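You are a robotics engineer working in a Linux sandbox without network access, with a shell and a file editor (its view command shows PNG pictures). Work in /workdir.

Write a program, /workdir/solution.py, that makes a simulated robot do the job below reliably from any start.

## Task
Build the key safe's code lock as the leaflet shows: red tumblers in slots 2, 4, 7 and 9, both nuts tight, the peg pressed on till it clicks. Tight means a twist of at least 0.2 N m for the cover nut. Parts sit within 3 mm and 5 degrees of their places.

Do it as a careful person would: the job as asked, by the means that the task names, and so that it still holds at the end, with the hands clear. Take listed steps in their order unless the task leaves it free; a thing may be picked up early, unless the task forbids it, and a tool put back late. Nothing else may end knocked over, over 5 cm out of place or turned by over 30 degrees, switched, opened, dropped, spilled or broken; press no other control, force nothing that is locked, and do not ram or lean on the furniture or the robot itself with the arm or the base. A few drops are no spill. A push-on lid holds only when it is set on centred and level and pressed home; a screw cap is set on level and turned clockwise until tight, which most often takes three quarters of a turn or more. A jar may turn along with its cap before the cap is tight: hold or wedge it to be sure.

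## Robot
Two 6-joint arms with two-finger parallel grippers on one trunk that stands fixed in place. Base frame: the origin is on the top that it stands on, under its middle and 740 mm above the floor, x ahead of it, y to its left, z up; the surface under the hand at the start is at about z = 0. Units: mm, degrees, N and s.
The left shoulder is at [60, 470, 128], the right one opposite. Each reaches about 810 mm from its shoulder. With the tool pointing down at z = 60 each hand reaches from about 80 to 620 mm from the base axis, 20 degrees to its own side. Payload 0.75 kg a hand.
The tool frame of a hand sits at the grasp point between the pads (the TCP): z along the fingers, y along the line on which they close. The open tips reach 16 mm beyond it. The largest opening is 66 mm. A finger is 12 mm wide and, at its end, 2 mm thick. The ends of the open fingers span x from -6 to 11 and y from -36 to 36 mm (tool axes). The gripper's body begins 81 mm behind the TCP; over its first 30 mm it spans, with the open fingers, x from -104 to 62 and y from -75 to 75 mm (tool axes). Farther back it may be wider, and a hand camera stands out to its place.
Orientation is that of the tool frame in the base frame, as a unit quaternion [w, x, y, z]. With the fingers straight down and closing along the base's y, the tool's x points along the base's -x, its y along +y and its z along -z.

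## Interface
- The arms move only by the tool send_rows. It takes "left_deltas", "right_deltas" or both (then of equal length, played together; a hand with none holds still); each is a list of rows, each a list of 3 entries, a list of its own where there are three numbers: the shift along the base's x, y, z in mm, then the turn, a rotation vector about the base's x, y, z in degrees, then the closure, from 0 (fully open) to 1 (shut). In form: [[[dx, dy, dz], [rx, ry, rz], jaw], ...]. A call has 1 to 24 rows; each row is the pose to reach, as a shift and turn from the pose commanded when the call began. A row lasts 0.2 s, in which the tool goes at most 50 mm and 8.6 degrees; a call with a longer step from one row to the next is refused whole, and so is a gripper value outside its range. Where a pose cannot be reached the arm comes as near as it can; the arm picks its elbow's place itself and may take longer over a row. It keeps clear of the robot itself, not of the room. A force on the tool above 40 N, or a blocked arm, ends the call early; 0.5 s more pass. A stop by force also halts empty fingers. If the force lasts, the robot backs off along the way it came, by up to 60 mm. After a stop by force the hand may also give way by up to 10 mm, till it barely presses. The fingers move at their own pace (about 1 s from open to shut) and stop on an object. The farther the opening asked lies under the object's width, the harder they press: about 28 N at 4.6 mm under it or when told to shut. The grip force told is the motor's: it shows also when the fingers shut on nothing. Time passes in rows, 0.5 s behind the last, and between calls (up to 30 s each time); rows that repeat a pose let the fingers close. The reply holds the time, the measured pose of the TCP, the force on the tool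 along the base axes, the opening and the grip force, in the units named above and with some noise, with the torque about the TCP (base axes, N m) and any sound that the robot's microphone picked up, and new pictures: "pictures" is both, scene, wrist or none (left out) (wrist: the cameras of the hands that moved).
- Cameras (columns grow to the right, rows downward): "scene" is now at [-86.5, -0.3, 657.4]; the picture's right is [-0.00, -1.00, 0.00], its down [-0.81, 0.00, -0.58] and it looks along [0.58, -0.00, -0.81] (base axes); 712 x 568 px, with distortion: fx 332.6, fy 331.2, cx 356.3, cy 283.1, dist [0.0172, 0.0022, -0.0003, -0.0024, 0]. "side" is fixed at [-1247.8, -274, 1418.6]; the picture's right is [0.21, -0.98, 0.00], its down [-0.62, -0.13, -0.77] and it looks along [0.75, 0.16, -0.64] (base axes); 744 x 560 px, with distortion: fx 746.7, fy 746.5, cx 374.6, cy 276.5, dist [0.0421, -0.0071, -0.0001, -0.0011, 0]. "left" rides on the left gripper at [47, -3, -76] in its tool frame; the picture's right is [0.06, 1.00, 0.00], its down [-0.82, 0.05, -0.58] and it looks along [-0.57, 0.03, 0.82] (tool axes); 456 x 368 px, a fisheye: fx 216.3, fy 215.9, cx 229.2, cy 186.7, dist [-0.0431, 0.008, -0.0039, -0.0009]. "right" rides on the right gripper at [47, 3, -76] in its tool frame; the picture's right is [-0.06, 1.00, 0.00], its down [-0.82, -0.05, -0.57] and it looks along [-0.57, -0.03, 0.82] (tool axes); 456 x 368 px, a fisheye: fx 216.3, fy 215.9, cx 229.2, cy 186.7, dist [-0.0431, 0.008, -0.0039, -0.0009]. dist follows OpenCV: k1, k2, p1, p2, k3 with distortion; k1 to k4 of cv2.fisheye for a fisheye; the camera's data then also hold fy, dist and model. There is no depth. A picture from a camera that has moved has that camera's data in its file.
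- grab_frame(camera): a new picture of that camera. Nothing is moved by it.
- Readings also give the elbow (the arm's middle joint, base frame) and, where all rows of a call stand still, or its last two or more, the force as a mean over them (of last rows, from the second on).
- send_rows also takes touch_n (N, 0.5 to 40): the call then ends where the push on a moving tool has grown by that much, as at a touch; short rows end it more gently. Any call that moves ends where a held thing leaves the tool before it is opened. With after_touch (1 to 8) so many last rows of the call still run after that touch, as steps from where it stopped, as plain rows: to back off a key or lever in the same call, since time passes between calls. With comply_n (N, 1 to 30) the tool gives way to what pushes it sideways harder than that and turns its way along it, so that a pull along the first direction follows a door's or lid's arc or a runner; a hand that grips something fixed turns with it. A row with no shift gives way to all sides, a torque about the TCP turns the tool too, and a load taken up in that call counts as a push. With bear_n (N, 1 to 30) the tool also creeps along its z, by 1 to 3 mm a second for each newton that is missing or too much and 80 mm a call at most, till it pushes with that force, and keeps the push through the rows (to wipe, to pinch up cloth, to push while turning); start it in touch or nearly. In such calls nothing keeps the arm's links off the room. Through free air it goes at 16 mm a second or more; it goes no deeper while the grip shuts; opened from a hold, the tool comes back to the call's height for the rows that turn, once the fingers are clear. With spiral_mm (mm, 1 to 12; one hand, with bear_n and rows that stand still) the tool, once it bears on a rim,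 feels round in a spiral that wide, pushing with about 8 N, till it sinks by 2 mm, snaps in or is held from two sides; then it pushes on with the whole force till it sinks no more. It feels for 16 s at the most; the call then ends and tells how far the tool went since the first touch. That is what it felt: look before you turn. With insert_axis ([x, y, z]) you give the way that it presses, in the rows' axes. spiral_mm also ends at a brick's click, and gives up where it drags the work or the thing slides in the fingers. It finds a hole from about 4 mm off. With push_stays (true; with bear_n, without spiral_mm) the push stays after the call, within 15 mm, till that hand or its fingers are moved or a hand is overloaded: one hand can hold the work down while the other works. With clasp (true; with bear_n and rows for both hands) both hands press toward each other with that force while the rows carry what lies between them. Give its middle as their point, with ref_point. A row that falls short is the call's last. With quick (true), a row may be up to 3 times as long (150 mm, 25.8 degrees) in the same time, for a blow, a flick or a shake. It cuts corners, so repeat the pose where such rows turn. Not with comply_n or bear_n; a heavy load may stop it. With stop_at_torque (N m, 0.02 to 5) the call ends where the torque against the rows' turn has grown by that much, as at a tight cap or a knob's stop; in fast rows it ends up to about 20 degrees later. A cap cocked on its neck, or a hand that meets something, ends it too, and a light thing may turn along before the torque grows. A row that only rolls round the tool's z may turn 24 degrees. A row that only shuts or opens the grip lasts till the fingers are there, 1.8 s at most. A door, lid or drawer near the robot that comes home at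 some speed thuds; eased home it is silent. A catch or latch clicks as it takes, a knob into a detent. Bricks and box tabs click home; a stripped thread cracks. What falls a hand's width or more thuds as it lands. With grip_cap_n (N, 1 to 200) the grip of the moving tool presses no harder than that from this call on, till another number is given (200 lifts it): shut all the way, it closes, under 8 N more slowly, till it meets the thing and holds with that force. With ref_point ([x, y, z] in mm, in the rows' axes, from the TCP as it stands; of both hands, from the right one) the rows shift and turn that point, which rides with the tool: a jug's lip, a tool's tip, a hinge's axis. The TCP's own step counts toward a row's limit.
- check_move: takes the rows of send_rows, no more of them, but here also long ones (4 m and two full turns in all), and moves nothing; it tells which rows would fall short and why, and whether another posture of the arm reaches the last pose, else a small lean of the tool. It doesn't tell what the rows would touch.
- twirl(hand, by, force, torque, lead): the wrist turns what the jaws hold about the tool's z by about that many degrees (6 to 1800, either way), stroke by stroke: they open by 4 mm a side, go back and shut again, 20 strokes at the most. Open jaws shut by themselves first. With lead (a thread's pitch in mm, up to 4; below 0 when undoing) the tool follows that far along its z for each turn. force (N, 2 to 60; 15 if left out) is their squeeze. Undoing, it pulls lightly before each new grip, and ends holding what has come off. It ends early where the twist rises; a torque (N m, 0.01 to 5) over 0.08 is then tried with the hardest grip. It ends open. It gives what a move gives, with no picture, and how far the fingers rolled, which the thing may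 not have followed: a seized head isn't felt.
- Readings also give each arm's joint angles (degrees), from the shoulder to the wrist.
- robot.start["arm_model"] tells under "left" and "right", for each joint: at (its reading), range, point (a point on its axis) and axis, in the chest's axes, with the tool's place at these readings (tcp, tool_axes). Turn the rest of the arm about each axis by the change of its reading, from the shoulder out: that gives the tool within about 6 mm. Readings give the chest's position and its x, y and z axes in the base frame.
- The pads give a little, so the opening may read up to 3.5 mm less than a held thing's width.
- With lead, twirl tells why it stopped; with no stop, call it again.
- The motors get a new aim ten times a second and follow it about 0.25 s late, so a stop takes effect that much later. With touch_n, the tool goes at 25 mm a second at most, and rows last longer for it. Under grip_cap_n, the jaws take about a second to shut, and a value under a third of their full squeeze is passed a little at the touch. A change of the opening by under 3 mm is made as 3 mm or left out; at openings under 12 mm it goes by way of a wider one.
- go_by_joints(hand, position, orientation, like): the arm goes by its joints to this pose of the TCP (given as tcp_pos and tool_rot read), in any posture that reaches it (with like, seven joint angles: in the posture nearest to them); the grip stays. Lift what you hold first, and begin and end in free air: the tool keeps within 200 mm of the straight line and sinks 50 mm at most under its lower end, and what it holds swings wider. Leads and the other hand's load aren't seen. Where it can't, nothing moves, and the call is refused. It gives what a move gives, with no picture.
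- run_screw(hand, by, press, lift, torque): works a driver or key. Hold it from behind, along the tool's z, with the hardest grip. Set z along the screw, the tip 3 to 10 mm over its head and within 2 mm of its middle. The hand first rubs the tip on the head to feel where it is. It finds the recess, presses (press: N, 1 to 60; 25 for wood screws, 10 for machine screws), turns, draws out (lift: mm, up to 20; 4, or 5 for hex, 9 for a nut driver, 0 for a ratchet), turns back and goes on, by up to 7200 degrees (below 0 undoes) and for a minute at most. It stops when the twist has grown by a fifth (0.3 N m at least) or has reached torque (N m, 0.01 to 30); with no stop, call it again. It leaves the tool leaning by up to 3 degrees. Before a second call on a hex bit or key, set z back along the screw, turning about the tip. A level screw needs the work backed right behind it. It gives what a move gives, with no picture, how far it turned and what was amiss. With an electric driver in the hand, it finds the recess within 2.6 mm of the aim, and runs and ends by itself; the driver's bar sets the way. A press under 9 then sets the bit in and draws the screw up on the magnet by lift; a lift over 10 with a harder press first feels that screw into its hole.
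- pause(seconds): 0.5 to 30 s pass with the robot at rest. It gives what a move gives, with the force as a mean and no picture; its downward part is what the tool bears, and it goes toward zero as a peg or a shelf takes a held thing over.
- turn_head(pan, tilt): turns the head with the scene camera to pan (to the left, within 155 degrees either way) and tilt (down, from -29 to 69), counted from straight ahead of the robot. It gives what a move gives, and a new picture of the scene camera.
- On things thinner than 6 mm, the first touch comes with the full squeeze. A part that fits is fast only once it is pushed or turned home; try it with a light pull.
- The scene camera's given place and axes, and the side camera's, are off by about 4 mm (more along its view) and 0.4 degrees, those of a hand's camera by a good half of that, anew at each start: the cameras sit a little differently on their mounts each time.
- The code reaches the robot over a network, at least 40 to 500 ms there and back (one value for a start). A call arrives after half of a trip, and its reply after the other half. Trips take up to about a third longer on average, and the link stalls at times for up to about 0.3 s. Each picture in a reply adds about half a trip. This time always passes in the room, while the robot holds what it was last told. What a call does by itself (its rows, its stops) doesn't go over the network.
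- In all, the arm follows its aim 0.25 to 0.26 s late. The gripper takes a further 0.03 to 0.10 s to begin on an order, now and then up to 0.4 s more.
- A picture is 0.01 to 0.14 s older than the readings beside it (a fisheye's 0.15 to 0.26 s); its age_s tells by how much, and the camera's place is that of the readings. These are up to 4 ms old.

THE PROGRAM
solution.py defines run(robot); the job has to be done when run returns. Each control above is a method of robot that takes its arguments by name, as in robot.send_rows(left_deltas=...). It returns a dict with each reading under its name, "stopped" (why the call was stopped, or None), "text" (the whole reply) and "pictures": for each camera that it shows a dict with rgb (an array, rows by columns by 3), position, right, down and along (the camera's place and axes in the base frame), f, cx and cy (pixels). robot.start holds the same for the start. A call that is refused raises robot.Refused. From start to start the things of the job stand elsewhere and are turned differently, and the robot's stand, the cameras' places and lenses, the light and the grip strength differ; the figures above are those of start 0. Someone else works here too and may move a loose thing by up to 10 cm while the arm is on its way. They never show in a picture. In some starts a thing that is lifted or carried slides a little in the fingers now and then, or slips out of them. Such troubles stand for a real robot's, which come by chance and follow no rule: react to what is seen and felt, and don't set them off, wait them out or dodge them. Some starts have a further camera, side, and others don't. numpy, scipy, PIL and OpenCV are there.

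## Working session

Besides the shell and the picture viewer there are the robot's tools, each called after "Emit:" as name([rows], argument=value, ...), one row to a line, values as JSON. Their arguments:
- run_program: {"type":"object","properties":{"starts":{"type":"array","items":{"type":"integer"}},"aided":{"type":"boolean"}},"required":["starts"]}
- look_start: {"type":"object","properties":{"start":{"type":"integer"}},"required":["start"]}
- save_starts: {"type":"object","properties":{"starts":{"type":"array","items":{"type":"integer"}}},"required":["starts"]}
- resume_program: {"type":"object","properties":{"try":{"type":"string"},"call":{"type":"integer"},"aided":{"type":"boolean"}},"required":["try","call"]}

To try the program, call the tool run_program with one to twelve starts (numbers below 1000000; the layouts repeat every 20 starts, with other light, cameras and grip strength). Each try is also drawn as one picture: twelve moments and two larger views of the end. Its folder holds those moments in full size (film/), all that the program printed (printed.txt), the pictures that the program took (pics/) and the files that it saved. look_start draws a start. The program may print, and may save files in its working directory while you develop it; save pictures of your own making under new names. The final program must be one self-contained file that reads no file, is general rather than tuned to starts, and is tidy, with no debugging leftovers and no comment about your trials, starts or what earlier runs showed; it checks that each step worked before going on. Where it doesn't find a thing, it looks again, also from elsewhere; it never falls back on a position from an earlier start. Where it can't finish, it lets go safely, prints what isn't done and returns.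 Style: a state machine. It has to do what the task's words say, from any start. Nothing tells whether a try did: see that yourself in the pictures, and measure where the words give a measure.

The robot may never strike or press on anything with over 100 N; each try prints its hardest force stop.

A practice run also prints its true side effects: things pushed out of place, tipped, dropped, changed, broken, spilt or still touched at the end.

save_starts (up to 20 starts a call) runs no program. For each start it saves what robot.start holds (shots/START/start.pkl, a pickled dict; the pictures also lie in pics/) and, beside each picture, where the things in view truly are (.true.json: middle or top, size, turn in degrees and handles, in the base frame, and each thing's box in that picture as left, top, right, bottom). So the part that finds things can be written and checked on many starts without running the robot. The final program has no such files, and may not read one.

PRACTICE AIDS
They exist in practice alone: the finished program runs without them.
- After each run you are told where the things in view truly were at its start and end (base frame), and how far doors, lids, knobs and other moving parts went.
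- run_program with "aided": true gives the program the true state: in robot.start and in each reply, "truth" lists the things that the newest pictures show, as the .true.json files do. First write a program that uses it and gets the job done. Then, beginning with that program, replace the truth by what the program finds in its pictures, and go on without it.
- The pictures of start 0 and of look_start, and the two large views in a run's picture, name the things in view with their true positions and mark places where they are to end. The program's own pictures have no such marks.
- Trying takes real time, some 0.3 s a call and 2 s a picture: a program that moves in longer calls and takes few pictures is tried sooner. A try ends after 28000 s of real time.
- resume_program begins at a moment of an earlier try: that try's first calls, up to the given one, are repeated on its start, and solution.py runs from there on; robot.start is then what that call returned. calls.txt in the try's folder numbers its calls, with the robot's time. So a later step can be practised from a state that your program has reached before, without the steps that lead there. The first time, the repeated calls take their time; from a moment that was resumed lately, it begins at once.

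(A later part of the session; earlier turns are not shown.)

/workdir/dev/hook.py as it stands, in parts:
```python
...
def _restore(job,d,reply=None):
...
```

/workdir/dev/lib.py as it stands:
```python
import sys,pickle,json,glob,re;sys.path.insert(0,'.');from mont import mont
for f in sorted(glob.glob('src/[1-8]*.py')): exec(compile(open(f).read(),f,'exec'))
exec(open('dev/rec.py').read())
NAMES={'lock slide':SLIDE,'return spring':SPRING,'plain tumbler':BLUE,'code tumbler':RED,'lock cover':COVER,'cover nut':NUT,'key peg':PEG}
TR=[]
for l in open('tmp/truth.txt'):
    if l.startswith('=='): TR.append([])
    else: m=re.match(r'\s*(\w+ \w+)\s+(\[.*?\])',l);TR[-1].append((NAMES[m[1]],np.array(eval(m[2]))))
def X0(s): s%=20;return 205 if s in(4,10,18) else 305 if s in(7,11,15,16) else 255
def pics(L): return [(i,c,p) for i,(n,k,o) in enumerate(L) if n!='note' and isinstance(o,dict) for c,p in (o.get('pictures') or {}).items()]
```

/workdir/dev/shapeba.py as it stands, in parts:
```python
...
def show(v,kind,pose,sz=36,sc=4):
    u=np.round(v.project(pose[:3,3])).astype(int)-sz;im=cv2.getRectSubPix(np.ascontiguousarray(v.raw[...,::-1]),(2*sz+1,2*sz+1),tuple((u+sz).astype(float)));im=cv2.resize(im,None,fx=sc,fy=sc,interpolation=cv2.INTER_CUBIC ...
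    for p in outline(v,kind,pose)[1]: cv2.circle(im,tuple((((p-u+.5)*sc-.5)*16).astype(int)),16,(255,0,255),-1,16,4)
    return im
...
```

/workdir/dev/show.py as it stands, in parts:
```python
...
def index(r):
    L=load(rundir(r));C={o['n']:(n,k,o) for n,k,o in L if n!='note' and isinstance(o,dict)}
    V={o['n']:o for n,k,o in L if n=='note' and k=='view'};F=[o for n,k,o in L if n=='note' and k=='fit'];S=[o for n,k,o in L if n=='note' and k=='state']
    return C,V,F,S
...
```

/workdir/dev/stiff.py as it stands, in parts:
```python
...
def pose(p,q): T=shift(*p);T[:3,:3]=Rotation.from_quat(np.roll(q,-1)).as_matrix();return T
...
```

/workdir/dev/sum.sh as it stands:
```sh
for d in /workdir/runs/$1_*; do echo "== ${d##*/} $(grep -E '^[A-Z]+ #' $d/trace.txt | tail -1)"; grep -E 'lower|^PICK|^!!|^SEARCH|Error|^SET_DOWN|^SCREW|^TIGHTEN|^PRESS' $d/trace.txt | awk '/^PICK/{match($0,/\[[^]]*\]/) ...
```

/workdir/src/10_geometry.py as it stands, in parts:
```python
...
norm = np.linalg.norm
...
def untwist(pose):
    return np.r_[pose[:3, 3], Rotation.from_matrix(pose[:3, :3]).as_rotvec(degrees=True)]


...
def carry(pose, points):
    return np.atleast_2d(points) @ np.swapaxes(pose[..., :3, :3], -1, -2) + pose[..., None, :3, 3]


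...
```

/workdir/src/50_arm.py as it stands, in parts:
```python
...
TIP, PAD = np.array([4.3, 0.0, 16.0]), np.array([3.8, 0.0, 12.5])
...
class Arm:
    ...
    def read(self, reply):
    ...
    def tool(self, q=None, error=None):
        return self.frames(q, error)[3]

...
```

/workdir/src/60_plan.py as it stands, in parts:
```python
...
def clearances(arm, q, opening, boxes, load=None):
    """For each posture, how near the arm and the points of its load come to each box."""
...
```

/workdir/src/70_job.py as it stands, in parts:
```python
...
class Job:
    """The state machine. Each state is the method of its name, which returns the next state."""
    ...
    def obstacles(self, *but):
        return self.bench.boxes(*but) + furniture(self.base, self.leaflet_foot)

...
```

```bash
cd /workdir; bash dev/sum.sh 040 | cut -c1-900; cat dev/t.sh; grep -n "" runs/040_start69/trace.txt | grep -E "tumbler 7\]" | head -3
```

```text
== 040_start67 RECOVER #411 t750 [right nut] 
 slider#12:++ springl#38:-++ t2l#62:--++ t4l#90:-++ t7l#114:----++ t9l#149:++ t1l#169:++ t3l#189:++ t5l#210:-++ t6l#232:++ t8l#252:++ t0l#270:-++ coverr#295:++ left nutr#319:++ SCREW#335 TIGHTEN#387 right nutr#407: {pick: stopped in row 4 (right hand): the held thing left the tool; the}= {ckle.PicklingError: Can't pickle <class '<run_path>.Kind'>: import of }

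== 040_start68 RECOVER #280 t509 [tumbler 0] 
 slidel#12:++ springr#31:++ t2l#49:----++ t4l#82:++ t7l#102:---++ t9l#131:----++ t1l#166:-++ t3r#189:++ t5l#209:++ t6l#229:++ t8l#248:-++ t0l#271: {seat: stopped in row 24 (left hand): the held thing left the tool; the}= {ckle.PicklingError: Can't pickle <class '<run_path>.Kind'>: import of }

== 040_start69 RECOVER #784 t1486 [tumbler 1] 
 slider#12:++ springl#31:-++ t2l#53:++ t4l#72:++ t7l#93: {pick: the fingers do not get round the red tumbler} t7l#122:++ t9l#142: {pick: the fingers do not get round the red tumbler} t9l#171: {pick: the fingers do not get round the red tumbler} t9l#200:v- t9r#215:++ {plan: no room to take the nut} t1l#249:------------ {seat: the tumbler 1 does not go in}v- t1l#295:------------ {seat: the tumbler 1 does not go in}v- t1l#346:------ {seat: stopped in row 6 (left hand): the force on the tool passed its l}v {set_down: stopped in row 20 (left hand): the arm was blocked; the comm}v {set_down: stopped in row 3 (left hand): the arm was blocked (hand on s}v {set_down: stopped in row 24 (left hand): the arm was blocked (hand on }v {set_down: stopped in row 4 (left hand): the arm was blocked (hand on s}v {set_down: stopped in row 4 (left hand): the arm was blocked (hand on s}v {set_down: stopped in 

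== 040_start70 FINISH #516 t1006 [] 
 slidel#12:++ springl#31:+ t2l#50:++ t4l#69:--++ t7l#96:++ t9l#115:v- t9l#129:++ t1l#150:-++ t3r#175:--++ t5l#201:--++ t6l#229:++ t8l#248:-++ t0l#270:++ coverr#292:++ left nutr#315:-++ SCREW#333 TIGHTEN#386 right nutr#402:++ SCREW#418 TIGHTEN#469 pegr#490:+ PRESS#507 {the lock is built}

== 040_start71 FINISH #514 t979 [] 
 slidel#12:++ springl#32:+ t2l#51:++ t4l#71:++ t7l#90:--++ t9l#118:-++ t1l#141:-++ t3r#163:++ t5l#184:++ t6l#204:-++ t8l#226:++ t0l#245:-++ coverr#268:++ left nutr#290:++ SCREW#307 TIGHTEN#359 right nutr#390:++ SCREW#405 TIGHTEN#457 pegr#479:--+ PRESS#505 {the lock is built}

== 040_start72 RECOVER #332 t734 [left nut] 
 slider#12:++ springl#36:-+ t2r#57:++ t4l#79:-++ t7l#105:++ t9l#124:-++ t1l#149:-++ t3r#174:++ t5r#195:++ t6l#221:++ t8l#241:-++ t0l#266:v+ t0r#280:-++ coverr#302:++ left nutr#327: {seat: stopped in row 9 (right hand): the held thing left the tool; the}= {ckle.PicklingError: Can't pickle <class '<run_path>.Kind'>: import of }

== 040_start73 FINISH #539 t972 [] 
 slider#12:--++ springr#39:+ t2l#67:++ t4l#86:-++ t7l#109:++ t9l#136:--++ t1l#166:-++ t3l#193:++ t5l#214:++ t6l#235:++ t8l#255:++ t0l#276:++ coverr#304:++ left nutr#328:++ SCREW#347 TIGHTEN#400 right nutr#418:++ SCREW#436 TIGHTEN#487 pegr#506:---+ PRESS#530 {the lock is built}

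== 040_start74 FINISH #565 t1289 [] 
 slider#12:++ springl#39:+ t2l#62:++ t4l#82:++ t7l#103:-++ t9l#125:v- t9r#142:++ t1l#162:v+ t1r#180:++ t3l#199:++ t5l#219:++ t6l#239:++ t8l#258:-++ t0l#281:v- t0r#294:++ coverr#313:++ left nutr#337:++ SCREW#356 TIGHTEN#408 right nutr#426:++ SCREW#444 TIGHTEN#496 pegr#531:--+ PRESS#556 {the lock is built}

t () 
{ 
    awk -v a=$2 -v b=$3 '{if(match($0,/#[0-9]+/)){n=substr($0,RSTART+1,RLENGTH-1)+0}} n>=a&&n<=b' runs/$1/trace.txt | cut -c1-140
}
87:SURVEY #89 t176 [tumbler 7] 
88:CHOOSE #91 t179 [tumbler 7] 
89:INSPECT #91 t179 [tumbler 7] red tumbler [-47.5 371.7 4]
```

```bash
cd /workdir && . dev/t.sh; t 040_start69 89 262
```

```text
  check #89 d[0 -0.3 0.1 0.9 0.1 -0.4] s0.97 
SURVEY #89 t176 [tumbler 7] 
CHOOSE #91 t179 [tumbler 7] 
INSPECT #91 t179 [tumbler 7] red tumbler [-47.5 371.7 4]
  found #93 red tumbler [-47.8 372 4.2] t90 s0.77 
PLAN #93 t186 [tumbler 7] 
PICK #93 t186 [tumbler 7] left w14 o28 c6.5 tilt 50/40 seat pad[0 3.5 -7]
  follow_part #94 d[0.3 0.4 0 -0.9 0.7 -0.8] s0.95 
  follow_part #96 d[0.5 0.2 -0.1 -0.5 0.3 0.2] s0.96 
  follow_part #100 d[0 -0.6 -0.1 -0.2 0.2 0] s0.96 
  follow_part #104 d[-0.3 -0.3 -0.1 0.1 0 0.1] s0.98 
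  follow_part #108 d[-0.1 -0.1 -0.1 0.1 -0.1 0] s0.98 
  follow_part #112 d[0 -0.1 -0.1 0 0 0] s0.98 
  follow_part #116 d[0 -0.1 -0.1 0 0 0] s0.98 
!! pick: the fingers do not get round the red tumbler
RECOVER #116 t211 [tumbler 7] 
SURVEY #119 t218 [tumbler 7] 
CHOOSE #120 t218 [tumbler 7] 
INSPECT #120 t218 [tumbler 7] red tumbler [151.2 360.9 4]
  found #122 red tumbler [133.9 348.9 25.8] t0 s0.97 
PLAN #122 t224 [tumbler 7] 
PICK #122 t224 [tumbler 7] left w8 o22 c0.4 tilt 0/0 seat pad[0 0 7]
  follow_part #123 d[0 0 0 0.2 0.5 0] s0.95 
  follow_part #124 d[-0.1 0.1 0 0.2 0.2 0.4] s0.90 
  load #126 h[-0.4 -0.1 -0.8 0.2 -0.6 -0.1] s0.99/0.99 o6.7 seat[162.4 324.3 20.5] 
SEAT #126 t232 [tumbler 7] 
  load #127 h[-0.5 -0.1 -0.8 0 -0.6 -0.1] s0.99/0.99 o6.7 seat[-3.9 -1.2 35.6] 
  load #128 h[-0.7 -0.1 -0.9 0.1 0.5 -0.1] s0.99/0.99 o6.7 seat[-1.1 -0.5 23.2] 
  load #129 h[-0.4 -0.2 -0.8 0.2 -0.5 -0.3] s0.95/0.97 o6.7 seat[-0.9 0 15.2] 
  lower + [-0.4 0.1 8.2] F[0.8, -1.5, 3.0]
  lower + [-0.2 -0.4 3] F[0.7, 0.0, 2.3]
  load #134 h[-0.1 0 -0.8 0 0.6 -0.1] s0.75/0.57 o6.7 seat[-0.5 -0.1 2.8] 
CHECK #136 t244 [tumbler 7] 
  check #138 d[0.1 -0.1 -0.3 0.3 0.2 0] s0.91 
SURVEY #138 t248 [tumbler 9] 
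CHOOSE #140 t252 [tumbler 9] 
INSPECT #140 t252 [tumbler 9] red tumbler [-47.5 371.7 4]
  found #142 red tumbler [-47.8 372.1 4.2] t90 s0.72 
PLAN #142 t259 [tumbler 9] 
PICK #142 t259 [tumbler 9] left w14 o28 c6.4 tilt 50/40 seat pad[0 3.5 -7]
  follow_part #143 d[0.3 0.1 0 -0.8 0.6 -0.5] s0.96 
  follow_part #145 d[0.1 0.1 -0.1 -0.3 0.3 0.2] s0.98 
  follow_part #149 d[0 -0.3 0 -0.3 0.2 0.1] s0.97 
  follow_part #153 d[0 -0.2 -0.1 -0.1 0.1 0.1] s0.98 
  follow_part #157 d[0 0 -0.1 -0.1 0.1 0] s0.98 
  follow_part #161 d[0 -0.1 -0.1 -0.1 0 -0.1] s0.99 
  follow_part #165 d[0 -0.3 -0.1 0.1 0 -0.2] s0.98 
!! pick: the fingers do not get round the red tumbler
RECOVER #165 t284 [tumbler 9] 
SURVEY #168 t290 [tumbler 9] 
CHOOSE #169 t290 [tumbler 9] 
INSPECT #169 t290 [tumbler 9] red tumbler [-47.5 371.7 4]
  found #171 red tumbler [-47.7 372 4.2] t90 s0.76 
PLAN #171 t297 [tumbler 9] 
PICK #171 t297 [tumbler 9] left w14 o28 c9.4 tilt 50/40 seat pad[0 3.5 -7]
  follow_part #172 d[0.3 0.1 0 -0.7 0.5 -0.5] s0.96 
  follow_part #174 d[0.2 0.2 -0.1 -0.4 0.4 -0.1] s0.97 
  follow_part #178 d[0.1 -0.3 0 -0.4 0.2 0.2] s0.96 
  follow_part #182 d[-0.3 -0.4 -0.1 -0.1 0.1 0] s0.98 
  follow_part #186 d[0 0 -0.1 0 0.1 0.1] s0.98 
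  follow_part #190 d[0 -0.3 -0.1 -0.1 0 0.2] s0.92 
  follow_part #194 d[-0.1 -0.1 -0.1 0.1 -0.1 0.1] s0.98 
!! pick: the fingers do not get round the red tumbler
RECOVER #194 t322 [tumbler 9] 
SURVEY #197 t329 [tumbler 9] 
CHOOSE #198 t329 [tumbler 9] 
INSPECT #198 t329 [tumbler 9] red tumbler [-47.6 371.6 4]
  found #200 red tumbler [-47.8 372.1 4.2] t90 s0.74 
PLAN #200 t336 [tumbler 9] 
PICK #200 t336 [tumbler 9] left w14 o28 c6.5 tilt 30/60 stage pad[0 3.5 0]
  follow_part #201 d[-0.1 -0.3 -0.1 0 0 0.3] s0.98 
  follow_part #202 d[0.2 0 -0.1 -0.1 0 -0.1] s0.95 
  follow_part #204 d[0.1 0.1 -0.1 -0.1 0 0.2] s0.97 
  load #206 h[0.7 0 -0.3 0 -0.7 -0.2] s0.97/0.98 o12.8 seat[-19.5 394.8 -1.7] 
SET_DOWN #206 t347 [tumbler 9] 
  load #207 h[0.6 0 -0.5 0 -0.4 -0.2] s0.97/0.98 o12.8 seat[157.6 -54.3 15.1] 
  load #208 h[0.5 -0.1 -0.6 0 -0.2 0] s0.97/0.97 o12.8 seat[157.7 -55.1 -6.9] 
  lower - [1.2 -0.4 0.7] F[-6.1, 6.2, 3.0]
INSPECT #212 t357 [tumbler 9] red tumbler [125.5 -60.2 25]
  found #215 red tumbler [125.9 -60.6 25.7] t0 s0.95 
PLAN #215 t368 [tumbler 9] 
PICK #215 t368 [tumbler 9] right w8 o22 c0.5 tilt 0/0 seat pad[0 0 7]
  follow_part #216 d[-0.1 2.1 0 0.5 0.4 -0.2] s0.97 
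  follow_part #217 d[0 0.1 0 0.2 0.2 -0.6] s0.94 
  follow_part #219 d[0.1 -0.1 0 0.1 0 0] s0.95 
  load #221 h[-0.1 -0.1 0.1 0.2 -0.1 -0.1] s0.99/0.99 o6.7 seat[153.8 -57.3 16.6] 
SEAT #221 t379 [tumbler 9] 
  load #222 h[0 -0.1 0.1 0.2 -0.4 -0.1] s0.94/0.95 o6.7 seat[-3.2 -0.8 34.2] 
  load #223 h[-0.3 0.1 -0.1 -0.1 1.1 0] s0.99/0.98 o6.7 seat[-0.6 0.1 22.6] 
  load #224 h[-0.1 -0.1 0.1 0.2 0.5 -0.3] s0.98/0.98 o6.7 seat[-1.2 -0.7 15.7] 
  lower + [-0.8 -0.1 7.2] F[0.3, 2.1, 3.1]
  lower + [-0.8 -0.6 4.2] F[-0.5, 1.9, 2.9]
  load #228 h[0.3 0.1 0.1 0 0.5 0.1] s0.83/0.51 o6.7 seat[-1.2 -0.3 4.1] 
CHECK #230 t389 [tumbler 9] 
  check #232 d[-0.1 -0.2 -0.8 1.5 -0.6 0.7] s0.98 
SURVEY #232 t394 [tumbler 1] 
CHOOSE #234 t397 [tumbler 1] 
INSPECT #234 t397 [tumbler 1] peg [-2.9 -23.8 45.9]
  found #236 nut [1.1 -26.3 41.8] t64 s0.39 
  found #238 nut [0.4 -27.9 39.3] t89 s0.60 
PLAN #238 t413 [tumbler 1] 
!! plan: no room to take the nut
RECOVER #238 t413 [tumbler 1] 
SURVEY #240 t421 [tumbler 1] 
CHOOSE #241 t421 [tumbler 1] 
INSPECT #241 t421 [tumbler 1] nut [0.4 -27.9 39.3]
  found #243 nut [1.4 -18.9 41.6] t62 s0.37 
  found #245 peg [-2.3 -22.9 45.8] t86 s0.39 
SURVEY #245 t437 [tumbler 1] 
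CHOOSE #247 t442 [tumbler 1] 
INSPECT #247 t442 [tumbler 1] blue tumbler [-6.1 143.8 26]
  found #249 blue tumbler [-7.2 198 26.1] t0 s0.95 
  found #249 blue tumbler [-6.2 143.9 25.9] t0 s0.95 
PLAN #249 t450 [tumbler 1] 
PICK #249 t450 [tumbler 1] left w8 o22 c0.4 tilt 0/0 seat pad[0 0 7]
  follow_part #250 d[0.3 0.2 0 0.1 -0.3 1.1] s0.99 
  follow_part #251 d[0.2 0.3 0 0.1 -0.3 0.5] s0.93 
  load #253 h[-0.2 0.1 0.5 -0.2 0.4 0.2] s0.98/0.99 o6.7 seat[-32.5 68.6 21.1] 
SEAT #253 t461 [tumbler 1] 
  load #254 h[-0.2 0.1 0.5 -0.2 0.3 0.1] s0.99/0.99 o6.7 seat[0.9 0.2 36] 
  load #255 h[-0.1 0.1 0.5 -0.1 0.5 0.1] s0.99/0.99 o6.7 seat[0.9 -0.5 29.5] 
  load #256 h[-0.1 0.3 0.5 -0.3 1 0.2] s0.99/0.99 o6.9 seat[1.5 -2 29.1] 
  lower - [-0.9 -3.2 13.5] F[-0.1, -3.3, 12.2]
  load #259 h[-0.1 0.1 0.4 -0.2 0.3 0] s0.96/0.96 o6.7 seat[-2.2 -3.6 15.3] 
  lower - [-3 -3.4 13.3] F[-3.3, 1.1, 4.9]
  load #262 h[-0.1 0.1 0.4 -0.1 0.5 0.1] s0.97/0.98 o6.7 seat[-3 -3.7 16.3] 
  lower - [-2.2 -3.7 13.4] F[1.5, -7.2, 9.9]
```

```bash
cd /workdir && cat dev/show.py; cat dev/rec.py | head -60
```

```text
# usage: show.py RUN n n n ... [z=zoom] [c=cols] [raw]
exec(open('dev/lib.py').read())
def rundir(r): return glob.glob('runs/'+r.replace('/','_start'))[0]
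def index(r):
    L=load(rundir(r));C={o['n']:(n,k,o) for n,k,o in L if n!='note' and isinstance(o,dict)}
    V={o['n']:o for n,k,o in L if n=='note' and k=='view'};F=[o for n,k,o in L if n=='note' and k=='fit'];S=[o for n,k,o in L if n=='note' and k=='state']
    return C,V,F,S
KN={k.name:k for k in KINDS}
def getview(C,V,n):
    v=View(unpack(C[n][2]['pictures'][V[n]['side']]));v.pose=V[n]['pose'];v.clear=np.unpackbits(V[n]['clear'])[:v.clear.size].reshape(v.clear.shape);v.raw=unpack(C[n][2]['pictures'][V[n]['side']])['rgb'];v.n=n;return add_cues(v)
def tile(v,fits,z,size=380,centre=None):
    im=v.raw[...,::-1];c=v.project(centre if centre is not None else fits[0][1][:3,3]) if z>1 else None
    if z>1: M=np.array([[z,0,size/2-z*c[0]],[0,z,size/2-z*c[1]]]);im=cv2.warpAffine(im,M,(size,size),flags=cv2.INTER_CUBIC)
    else: M=np.eye(3)[:2];im=im.copy()
    for (k,p),col in zip(fits,itertools.cycle([(0,255,0),(255,0,255),(0,200,255)])):
        for x in np.vstack([outline(v,k,p)[1],bore_rim(v,k,p)[1]]): cv2.circle(im,tuple(np.round(M@np.r_[x,1]).astype(int).tolist()),1 if z>1 else 0,col,-1)
    return im
if __name__=='__main__' and sys.argv[0].endswith('show.py'):
    a=sys.argv[2:];z=float(([x[2:] for x in a if x[:2]=='z=']or[1])[0]);cols=int(([x[2:] for x in a if x[:2]=='c=']or[3])[0]);ims=[];lab=[];r=sys.argv[1];C,V,F,S=index(r)
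    for x in a:
        if '/' in x: r=x;C,V,F,S=index(x)
        if not x.isdigit(): continue
        n=int(x);lab.append(f'{r} {n}')
        if n not in V: ims.append(unpack(list(C[n][2]['pictures'].values())[0])['rgb'][...,::-1].copy());continue
        fits=[(KN[f['kind']],f['pose']) for f in F if n in f['views']];ctr=None
        if not fits:
            s=([s for s in S if s['n']>=n]or S[-1:])[0]['snap'];fits=[(KN[s['parts'][i]['kind']],s['parts'][i]['pose']) for i in s['bench']['parts']]
            s=[s for s in S if s['n']<n][-1]['snap'];ctr=s['parts'][s['part']]['pose'][:3,3]
        v=getview(C,V,n);ims.append(tile(v,[] if 'raw' in a else fits,z,centre=ctr if ctr is not None else fits[0][1][:3,3]))
    mont(ims,'tmp/a.png',cols,labels=lab)
import pickle, time, traceback
np.set_printoptions(precision=2,suppress=True,linewidth=200,formatter={'float':lambda x:'%g'%round(x+0.0,2)})
def _pack(o):
    if not isinstance(o,dict) or not o.get('pictures'): return o
    return {**o,'pictures':{c:{**p,'rgb':cv2.imencode('.png',np.asarray(p['rgb']),[16,1])[1]} for c,p in o['pictures'].items()}}
def unpack(p): return p if p['rgb'].ndim==3 else {**p,'rgb':cv2.imdecode(p['rgb'],1)}
class Rec:
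    def __init__(s,r,resume=None): s.r=r;s.start=r.start;s.Refused=r.Refused;s.i=0;s.f=open('log00.pkl','wb');s.n=resume[1] if resume else 0;s.clock=0;s.truth=r.start.get('truth') or [];s.dump('start',{},{**s.start,'n':s.n})
    def dump(s,n,k,o):
        if s.f.tell()>30e6: s.f.close();s.i+=1;s.f=open('log%02d.pkl'%s.i,'wb')
        pickle.dump((n,k,_pack(o)),s.f);s.f.flush()
    def note(s,tag,**k): s.dump('note',tag,k)
    def __getattr__(s,n):
        def f(**k):
            s.n+=1
            try: o=getattr(s.r,n)(**k)
            except s.Refused as e: s.dump(n,k,str(e));raise
            s.clock=o.get('clock',s.clock)
            if o.get('pictures'): s.truth=o.get('truth') or []
            s.dump(n,k,{**o,'n':s.n});return o
        return f
def extra(o):
    return ' | '.join(l for l in o['text'].split('\n') if not l.startswith(('clock','left_','right_','chest','head pan','left joints allow','right joints allow','stops so far','hardest press')))
def load(d):
    import glob
    out=[]
    for p in sorted(glob.glob(d+'/log*.pkl')):
        f=open(p,'rb')
        while 1:
            try: out.append(pickle.load(f))
            except Exception: break
    return out
```

```bash
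cd /workdir && cat > tmp/c.py <<'EOF'
exec(open('dev/show.py').read())
C,V,F,S=index('040/69')
last=None
for n in sorted(V):
    if n>240: break
    c=untwist(V[n]['case'])[[0,1,5]]
    if last is None or norm(c-last)>0.8: print(n,V[n]['side'],c,V[n]['pose'][:3,3]);last=c
for s in S:
    if 110<s['n']<222: print(s['n'],s['state'],np.sqrt(np.diag(s['snap']['bench']['case_spread'])))
EOF
python tmp/c.py
```

```text
0 right [-0.01 0.01 0] [11.99 -154.88 307.08]
207 left [-3.68 20.56 0.57] [175.22 32.64 60.56]
214 right [-0.08 24.31 0.11] [65.61 -86 161.76]
116 RECOVER [0.27 0.29 0.13]
119 SURVEY [3.01 3.01 1.51]
120 CHOOSE [3.01 3.01 1.51]
120 INSPECT [3.01 3.01 1.51]
122 PLAN [1.05 3.02 0.86]
122 PICK [1.05 3.02 0.86]
126 SEAT [1.06 3.02 0.86]
136 CHECK [0.11 0.16 0.06]
138 SURVEY [0.11 0.16 0.06]
140 CHOOSE [0.11 0.16 0.06]
140 INSPECT [0.11 0.16 0.06]
142 PLAN [0.16 0.19 0.08]
142 PICK [0.16 0.19 0.08]
165 RECOVER [0.26 0.29 0.13]
168 SURVEY [3.01 3.01 1.51]
169 CHOOSE [3.01 3.01 1.51]
169 INSPECT [3.01 3.01 1.51]
171 PLAN [3.01 3.02 1.51]
171 PICK [3.01 3.02 1.51]
194 RECOVER [3.02 3.02 1.51]
197 SURVEY [4.26 4.26 2.13]
198 CHOOSE [4.26 4.26 2.13]
198 INSPECT [4.26 4.26 2.13]
200 PLAN [4.26 4.26 2.13]
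200 PICK [4.26 4.26 2.13]
206 SET_DOWN [4.26 4.26 2.13]
212 INSPECT [2.68 1.4 1.33]
215 PLAN [0.42 0.41 0.26]
215 PICK [0.42 0.41 0.26]
221 SEAT [0.34 0.28 0.23]
```

```bash
cd /workdir && . dev/t.sh; t 040_start69 340 425 | grep -v "^  lower" | cut -c1-125 | head -70; python dev/show.py 040/69 207 208 214 raw
```

```text
  load #340 h[0.8 -0.1 0.2 0.2 -0.2 -0.1] s0.99/0.99 o6.7 seat[129.8 -21.6 -7.6] 
INSPECT #344 t573 [tumbler 1] blue tumbler [154.4 60.7 24.5]
  found #346 blue tumbler [154.4 60.2 26.2] t0 s0.91 
PLAN #346 t578 [tumbler 1] 
PICK #346 t578 [tumbler 1] left w14 o28 c0.7 tilt 0/0 seat pad[0 2 7]
  follow_part #347 d[0 0.5 0 -0.5 0.2 2] s0.98 
  follow_part #348 d[0 0 0 -0.3 0.2 -0.6] s0.97 
  load #350 h[-0.3 0 -1.9 0 0.2 0] s0.99/0.99 o12.8 seat[128.3 -20 17.7] 
SEAT #350 t585 [tumbler 1] 
  load #351 h[-0.3 0 -1.9 0 0.1 -0.1] s0.98/0.98 o12.8 seat[-0.6 2.3 34.6] 
  load #352 h[-0.3 -0.1 -1.9 0.1 0.8 -0.1] s0.99/0.99 o13.0 seat[0 -1 29.1] 
  load #353 h[1 -0.1 -2 0.1 15.7 -0.3] s0.51/0.99 o12.8 seat[0.4 -3.7 26.8] 
  load #355 h[1.5 -0.1 -4 0.2 28.2 -0.6] s0.59/0.97 o12.8 seat[0.4 -3.6 27.9] 
  load #357 h[1.8 0 -4.5 0.3 31.7 -0.7] s0.98/0.99 o13.0 seat[0.8 -2.8 27.8] 
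  load #359 h[2.1 0.1 -8.5 -0.1 49.1 -0.6] s0.68/0.96 o12.8 seat[-0.2 -1.9 29.1] 
  load #361 h[1.3 0 -11.3 -0.2 52.1 -0.5] s0.71/0.98 o12.8 seat[-0.4 2.1 28.9] 
  load #363 h[-0.4 0.1 -13.6 -0.5 59.7 -0.2] s0.54/0.99 o12.8 seat[-0.7 -1.1 29.5] 
  reg #365 NONE
  load #365 h[-6.8 0.1 -13.7 -0.4 99.5 -0.1] s0.00/0.83 o12.8 seat[-3.2 0.2 30.3] 
!! seat: stopped in row 6 (left hand): the force on the tool passed its limit at 50 N (the readings are from after the stop);
RECOVER #366 t608 [tumbler 1] 
SET_DOWN #369 t611 [tumbler 1] 
!! set_down: stopped in row 20 (left hand): the arm was blocked; the commanded pose is now the measured one
RECOVER #371 t622 [tumbler 1] 
SET_DOWN #374 t625 [tumbler 1] 
!! set_down: stopped in row 3 (left hand): the arm was blocked (hand on something outside); the commanded pose is now the mea
RECOVER #376 t632 [tumbler 1] 
SET_DOWN #379 t635 [tumbler 1] 
!! set_down: stopped in row 24 (left hand): the arm was blocked (hand on something outside); the commanded pose is now the me
RECOVER #380 t642 [tumbler 1] 
SET_DOWN #383 t644 [tumbler 1] 
!! set_down: stopped in row 4 (left hand): the arm was blocked (hand on something outside); the commanded pose is now the mea
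RECOVER #385 t652 [tumbler 1] 
SET_DOWN #388 t654 [tumbler 1] 
!! set_down: stopped in row 4 (left hand): the arm was blocked (hand on something outside); the commanded pose is now the mea
RECOVER #390 t662 [tumbler 1] 
SET_DOWN #393 t665 [tumbler 1] 
!! set_down: stopped in row 5 (left hand): the arm was blocked (hand on something outside); the commanded pose is now the mea
RECOVER #395 t673 [tumbler 1] 
SET_DOWN #398 t675 [tumbler 1] 
!! set_down: stopped in row 4 (left hand): the arm was blocked (hand on something outside); the commanded pose is now the mea
RECOVER #400 t683 [tumbler 1] 
SET_DOWN #403 t686 [tumbler 1] 
!! set_down: stopped in row 4 (left hand): the arm was blocked (hand on something outside); the commanded pose is now the mea
RECOVER #405 t694 [tumbler 1] 
SET_DOWN #408 t696 [tumbler 1] 
!! set_down: stopped in row 4 (left hand): the arm was blocked (hand on something outside); the commanded pose is now the mea
RECOVER #410 t704 [tumbler 1] 
SET_DOWN #413 t707 [tumbler 1] 
!! set_down: stopped in row 4 (left hand): the arm was blocked (hand on something outside); the commanded pose is now the mea
RECOVER #415 t714 [tumbler 1] 
SET_DOWN #418 t717 [tumbler 1] 
!! set_down: stopped in row 5 (left hand): the arm was blocked (hand on something outside); the commanded pose is now the mea
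RECOVER #420 t724 [tumbler 1] 
SET_DOWN #423 t727 [tumbler 1] 
!! set_down: stopped in row 5 (left hand): the arm was blocked (hand on something outside); the commanded pose is now the mea
RECOVER #425 t735 [tumbler 1] 
```

View /workdir/tmp/a.png

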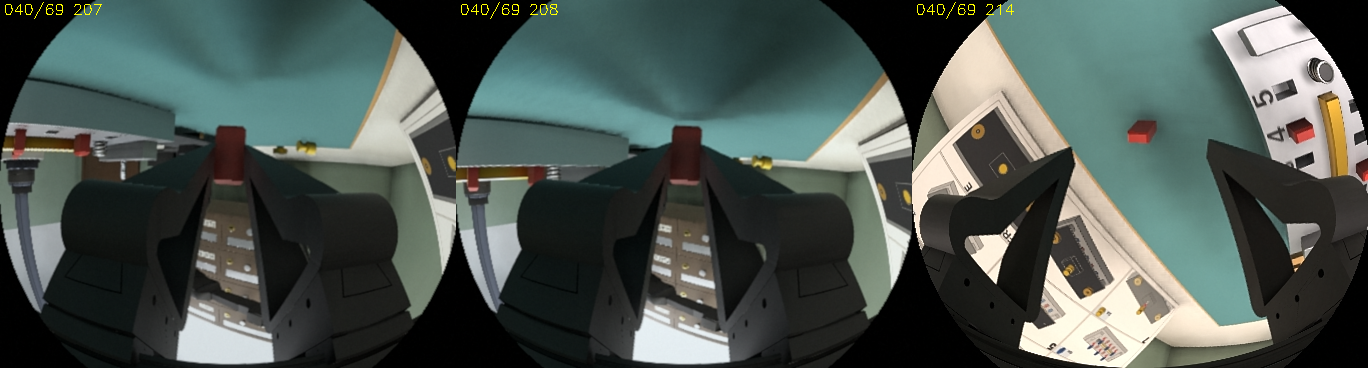

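```bash
cd /workdir && cat > tmp/c.py <<'EOF'
exec(open('dev/show.py').read())
C,V,F,S=index('040/69')
for s in S:
    if s['n'] in (366,369,371,374,376,379,380,385,600,784) or s['n']>770:
        j=Job(None);_restore(j,s['snap']);a=j.transfer.arm
        B=j.obstacles(j.part);c=clearances(a,a.q,a.opening,B)[0]
        print(s['n'],s['state'],'q',a.q.round(),'tip',carry(a.tool(),TIP)[0].round(),'z',a.tool()[:3,2],'goal',j.transfer.goal[:3,3].round(),'gz',(j.transfer.goal@j.transfer.grasp)[:3,2],'room',c.min().round(1),B[c.argmin()].pose[:3,3].round(),'leaf',c[-9].round(),'base',a.error[a.BASE])
EOF
python tmp/c.py 2>&1 | tail -20; ls runs/040_start69/film | head -20
```

```text
Traceback (most recent call last):
  File "/workdir/tmp/c.py", line 5, in <module>
    j=Job(None);_restore(j,s['snap']);a=j.transfer.arm
                ^^^^^^^^
NameError: name '_restore' is not defined
00_0s.png
01_49s.png
02_107s.png
03_162s.png
04_242s.png
05_351s.png
06_491s.png
07_608s.png
08_755s.png
09_932s.png
10_1215s.png
11_1491s.png
```

```bash
cd /workdir && cat dev/lib.py | head; sed -i "1a exec(open('dev/hook.py').read())" tmp/c.py; python tmp/c.py 2>&1 | tail -20
```

```text
import sys,pickle,json,glob,re;sys.path.insert(0,'.');from mont import mont
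for f in sorted(glob.glob('src/[1-8]*.py')): exec(compile(open(f).read(),f,'exec'))
exec(open('dev/rec.py').read())
NAMES={'lock slide':SLIDE,'return spring':SPRING,'plain tumbler':BLUE,'code tumbler':RED,'lock cover':COVER,'cover nut':NUT,'key peg':PEG}
TR=[]
for l in open('tmp/truth.txt'):
    if l.startswith('=='): TR.append([])
    else: m=re.match(r'\s*(\w+ \w+)\s+(\[.*?\])',l);TR[-1].append((NAMES[m[1]],np.array(eval(m[2]))))
def X0(s): s%=20;return 205 if s in(4,10,18) else 305 if s in(7,11,15,16) else 255
def pics(L): return [(i,c,p) for i,(n,k,o) in enumerate(L) if n!='note' and isinstance(o,dict) for c,p in (o.get('pictures') or {}).items()]
366 RECOVER q [-41 29 43 -124 75 165] tip [17 67 66] z [-0.06 -1 -0.04] goal [25 83 41] gz [0 -0 -1] room -13.6 [45 230 11] leaf 134.0 base [6.06 -2.67 -0.42 -0.03 0.06 -0.44]
369 SET_DOWN q [-41 23 44 -122 72 160] tip [16 70 91] z [-0.07 -1 -0.06] goal [154 60 26] gz [0.87 0.47 0.16] room 8.6 [-4 114 36] leaf 146.0 base [6.06 -2.67 -0.42 -0.03 0.06 -0.44]
371 RECOVER q [-69 56 -21 82 100 -109] tip [180 108 71] z [0.81 0.59 -0.02] goal [154 60 26] gz [0.87 0.47 0.16] room -12.7 [28 7 38] leaf 69.0 base [6.06 -2.67 -0.42 -0.03 0.06 -0.44]
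374 SET_DOWN q [-69 54 -23 84 100 -105] tip [183 102 100] z [0.81 0.59 -0.01] goal [154 60 26] gz [0.87 0.47 0.16] room 1.8 [2 -52 36] leaf 80.0 base [6.06 -2.67 -0.42 -0.03 0.06 -0.44]
376 RECOVER q [-70 57 -25 84 101 -125] tip [176 91 83] z [0.82 0.58 0.01] goal [154 60 26] gz [0.87 0.47 0.16] room -18.8 [2 -52 36] leaf 78.0 base [6.06 -2.67 -0.42 -0.03 0.06 -0.44]
379 SET_DOWN q [-70 53 -23 83 101 -122] tip [174 95 106] z [0.81 0.58 -0.01] goal [154 60 26] gz [0.87 0.47 0.16] room 5.2 [2 -52 36] leaf 90.0 base [6.06 -2.67 -0.42 -0.03 0.06 -0.44]
380 RECOVER q [-70 56 -23 79 99 -125] tip [171 98 65] z [0.8 0.59 -0.08] goal [154 60 26] gz [0.87 0.47 0.16] room -15.7 [2 -52 36] leaf 74.0 base [6.06 -2.67 -0.42 -0.03 0.06 -0.44]
385 RECOVER q [-70 57 -25 86 102 -126] tip [177 90 85] z [0.82 0.57 0.04] goal [154 60 26] gz [0.87 0.47 0.16] room -21.6 [2 -52 36] leaf 78.0 base [6.06 -2.67 -0.42 -0.03 0.06 -0.44]
600 RECOVER q [-70 59 -27 91 103 -126] tip [178 77 101] z [0.83 0.54 0.12] goal [154 60 26] gz [0.87 0.47 0.16] room -27.9 [2 -52 36] leaf 84.0 base [6.06 -2.67 -0.42 -0.03 0.06 -0.44]
773 SET_DOWN q [-71 54 -26 93 103 -123] tip [177 74 136] z [0.84 0.52 0.14] goal [154 60 26] gz [0.87 0.47 0.16] room 0.9 [2 -52 36] leaf 102.0 base [6.06 -2.67 -0.42 -0.03 0.06 -0.44]
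775 RECOVER q [-70 57 -24 83 100 -126] tip [176 92 73] z [0.82 0.57 -0.02] goal [154 60 26] gz [0.87 0.47 0.16] room -20.1 [2 -52 36] leaf 74.0 base [6.06 -2.67 -0.42 -0.03 0.06 -0.44]
778 SET_DOWN q [-70 53 -23 83 100 -123] tip [175 94 104] z [0.82 0.58 -0.03] goal [154 60 26] gz [0.87 0.47 0.16] room 6.8 [2 -52 36] leaf 89.0 base [6.06 -2.67 -0.42 -0.03 0.06 -0.44]
780 RECOVER q [-71 59 -28 92 103 -125] tip [178 72 103] z [0.84 0.53 0.13] goal [154 60 26] gz [0.87 0.47 0.16] room -30.1 [2 -52 36] leaf 85.0 base [6.06 -2.67 -0.42 -0.03 0.06 -0.44]
783 SET_DOWN q [-71 55 -26 92 103 -123] tip [177 76 134] z [0.84 0.53 0.12] goal [154 60 26] gz [0.87 0.47 0.16] room 0.8 [2 -52 36] leaf 101.0 base [6.06 -2.67 -0.42 -0.03 0.06 -0.44]
784 RECOVER q [-66 39 -18 63 96 -123] tip [165 134 127] z [0.67 0.63 -0.39] goal [154 60 26] gz [0.87 0.47 0.16] room 72.1 [26 57 38] leaf 112.0 base [6.06 -2.67 -0.42 -0.03 0.06 -0.44]
```

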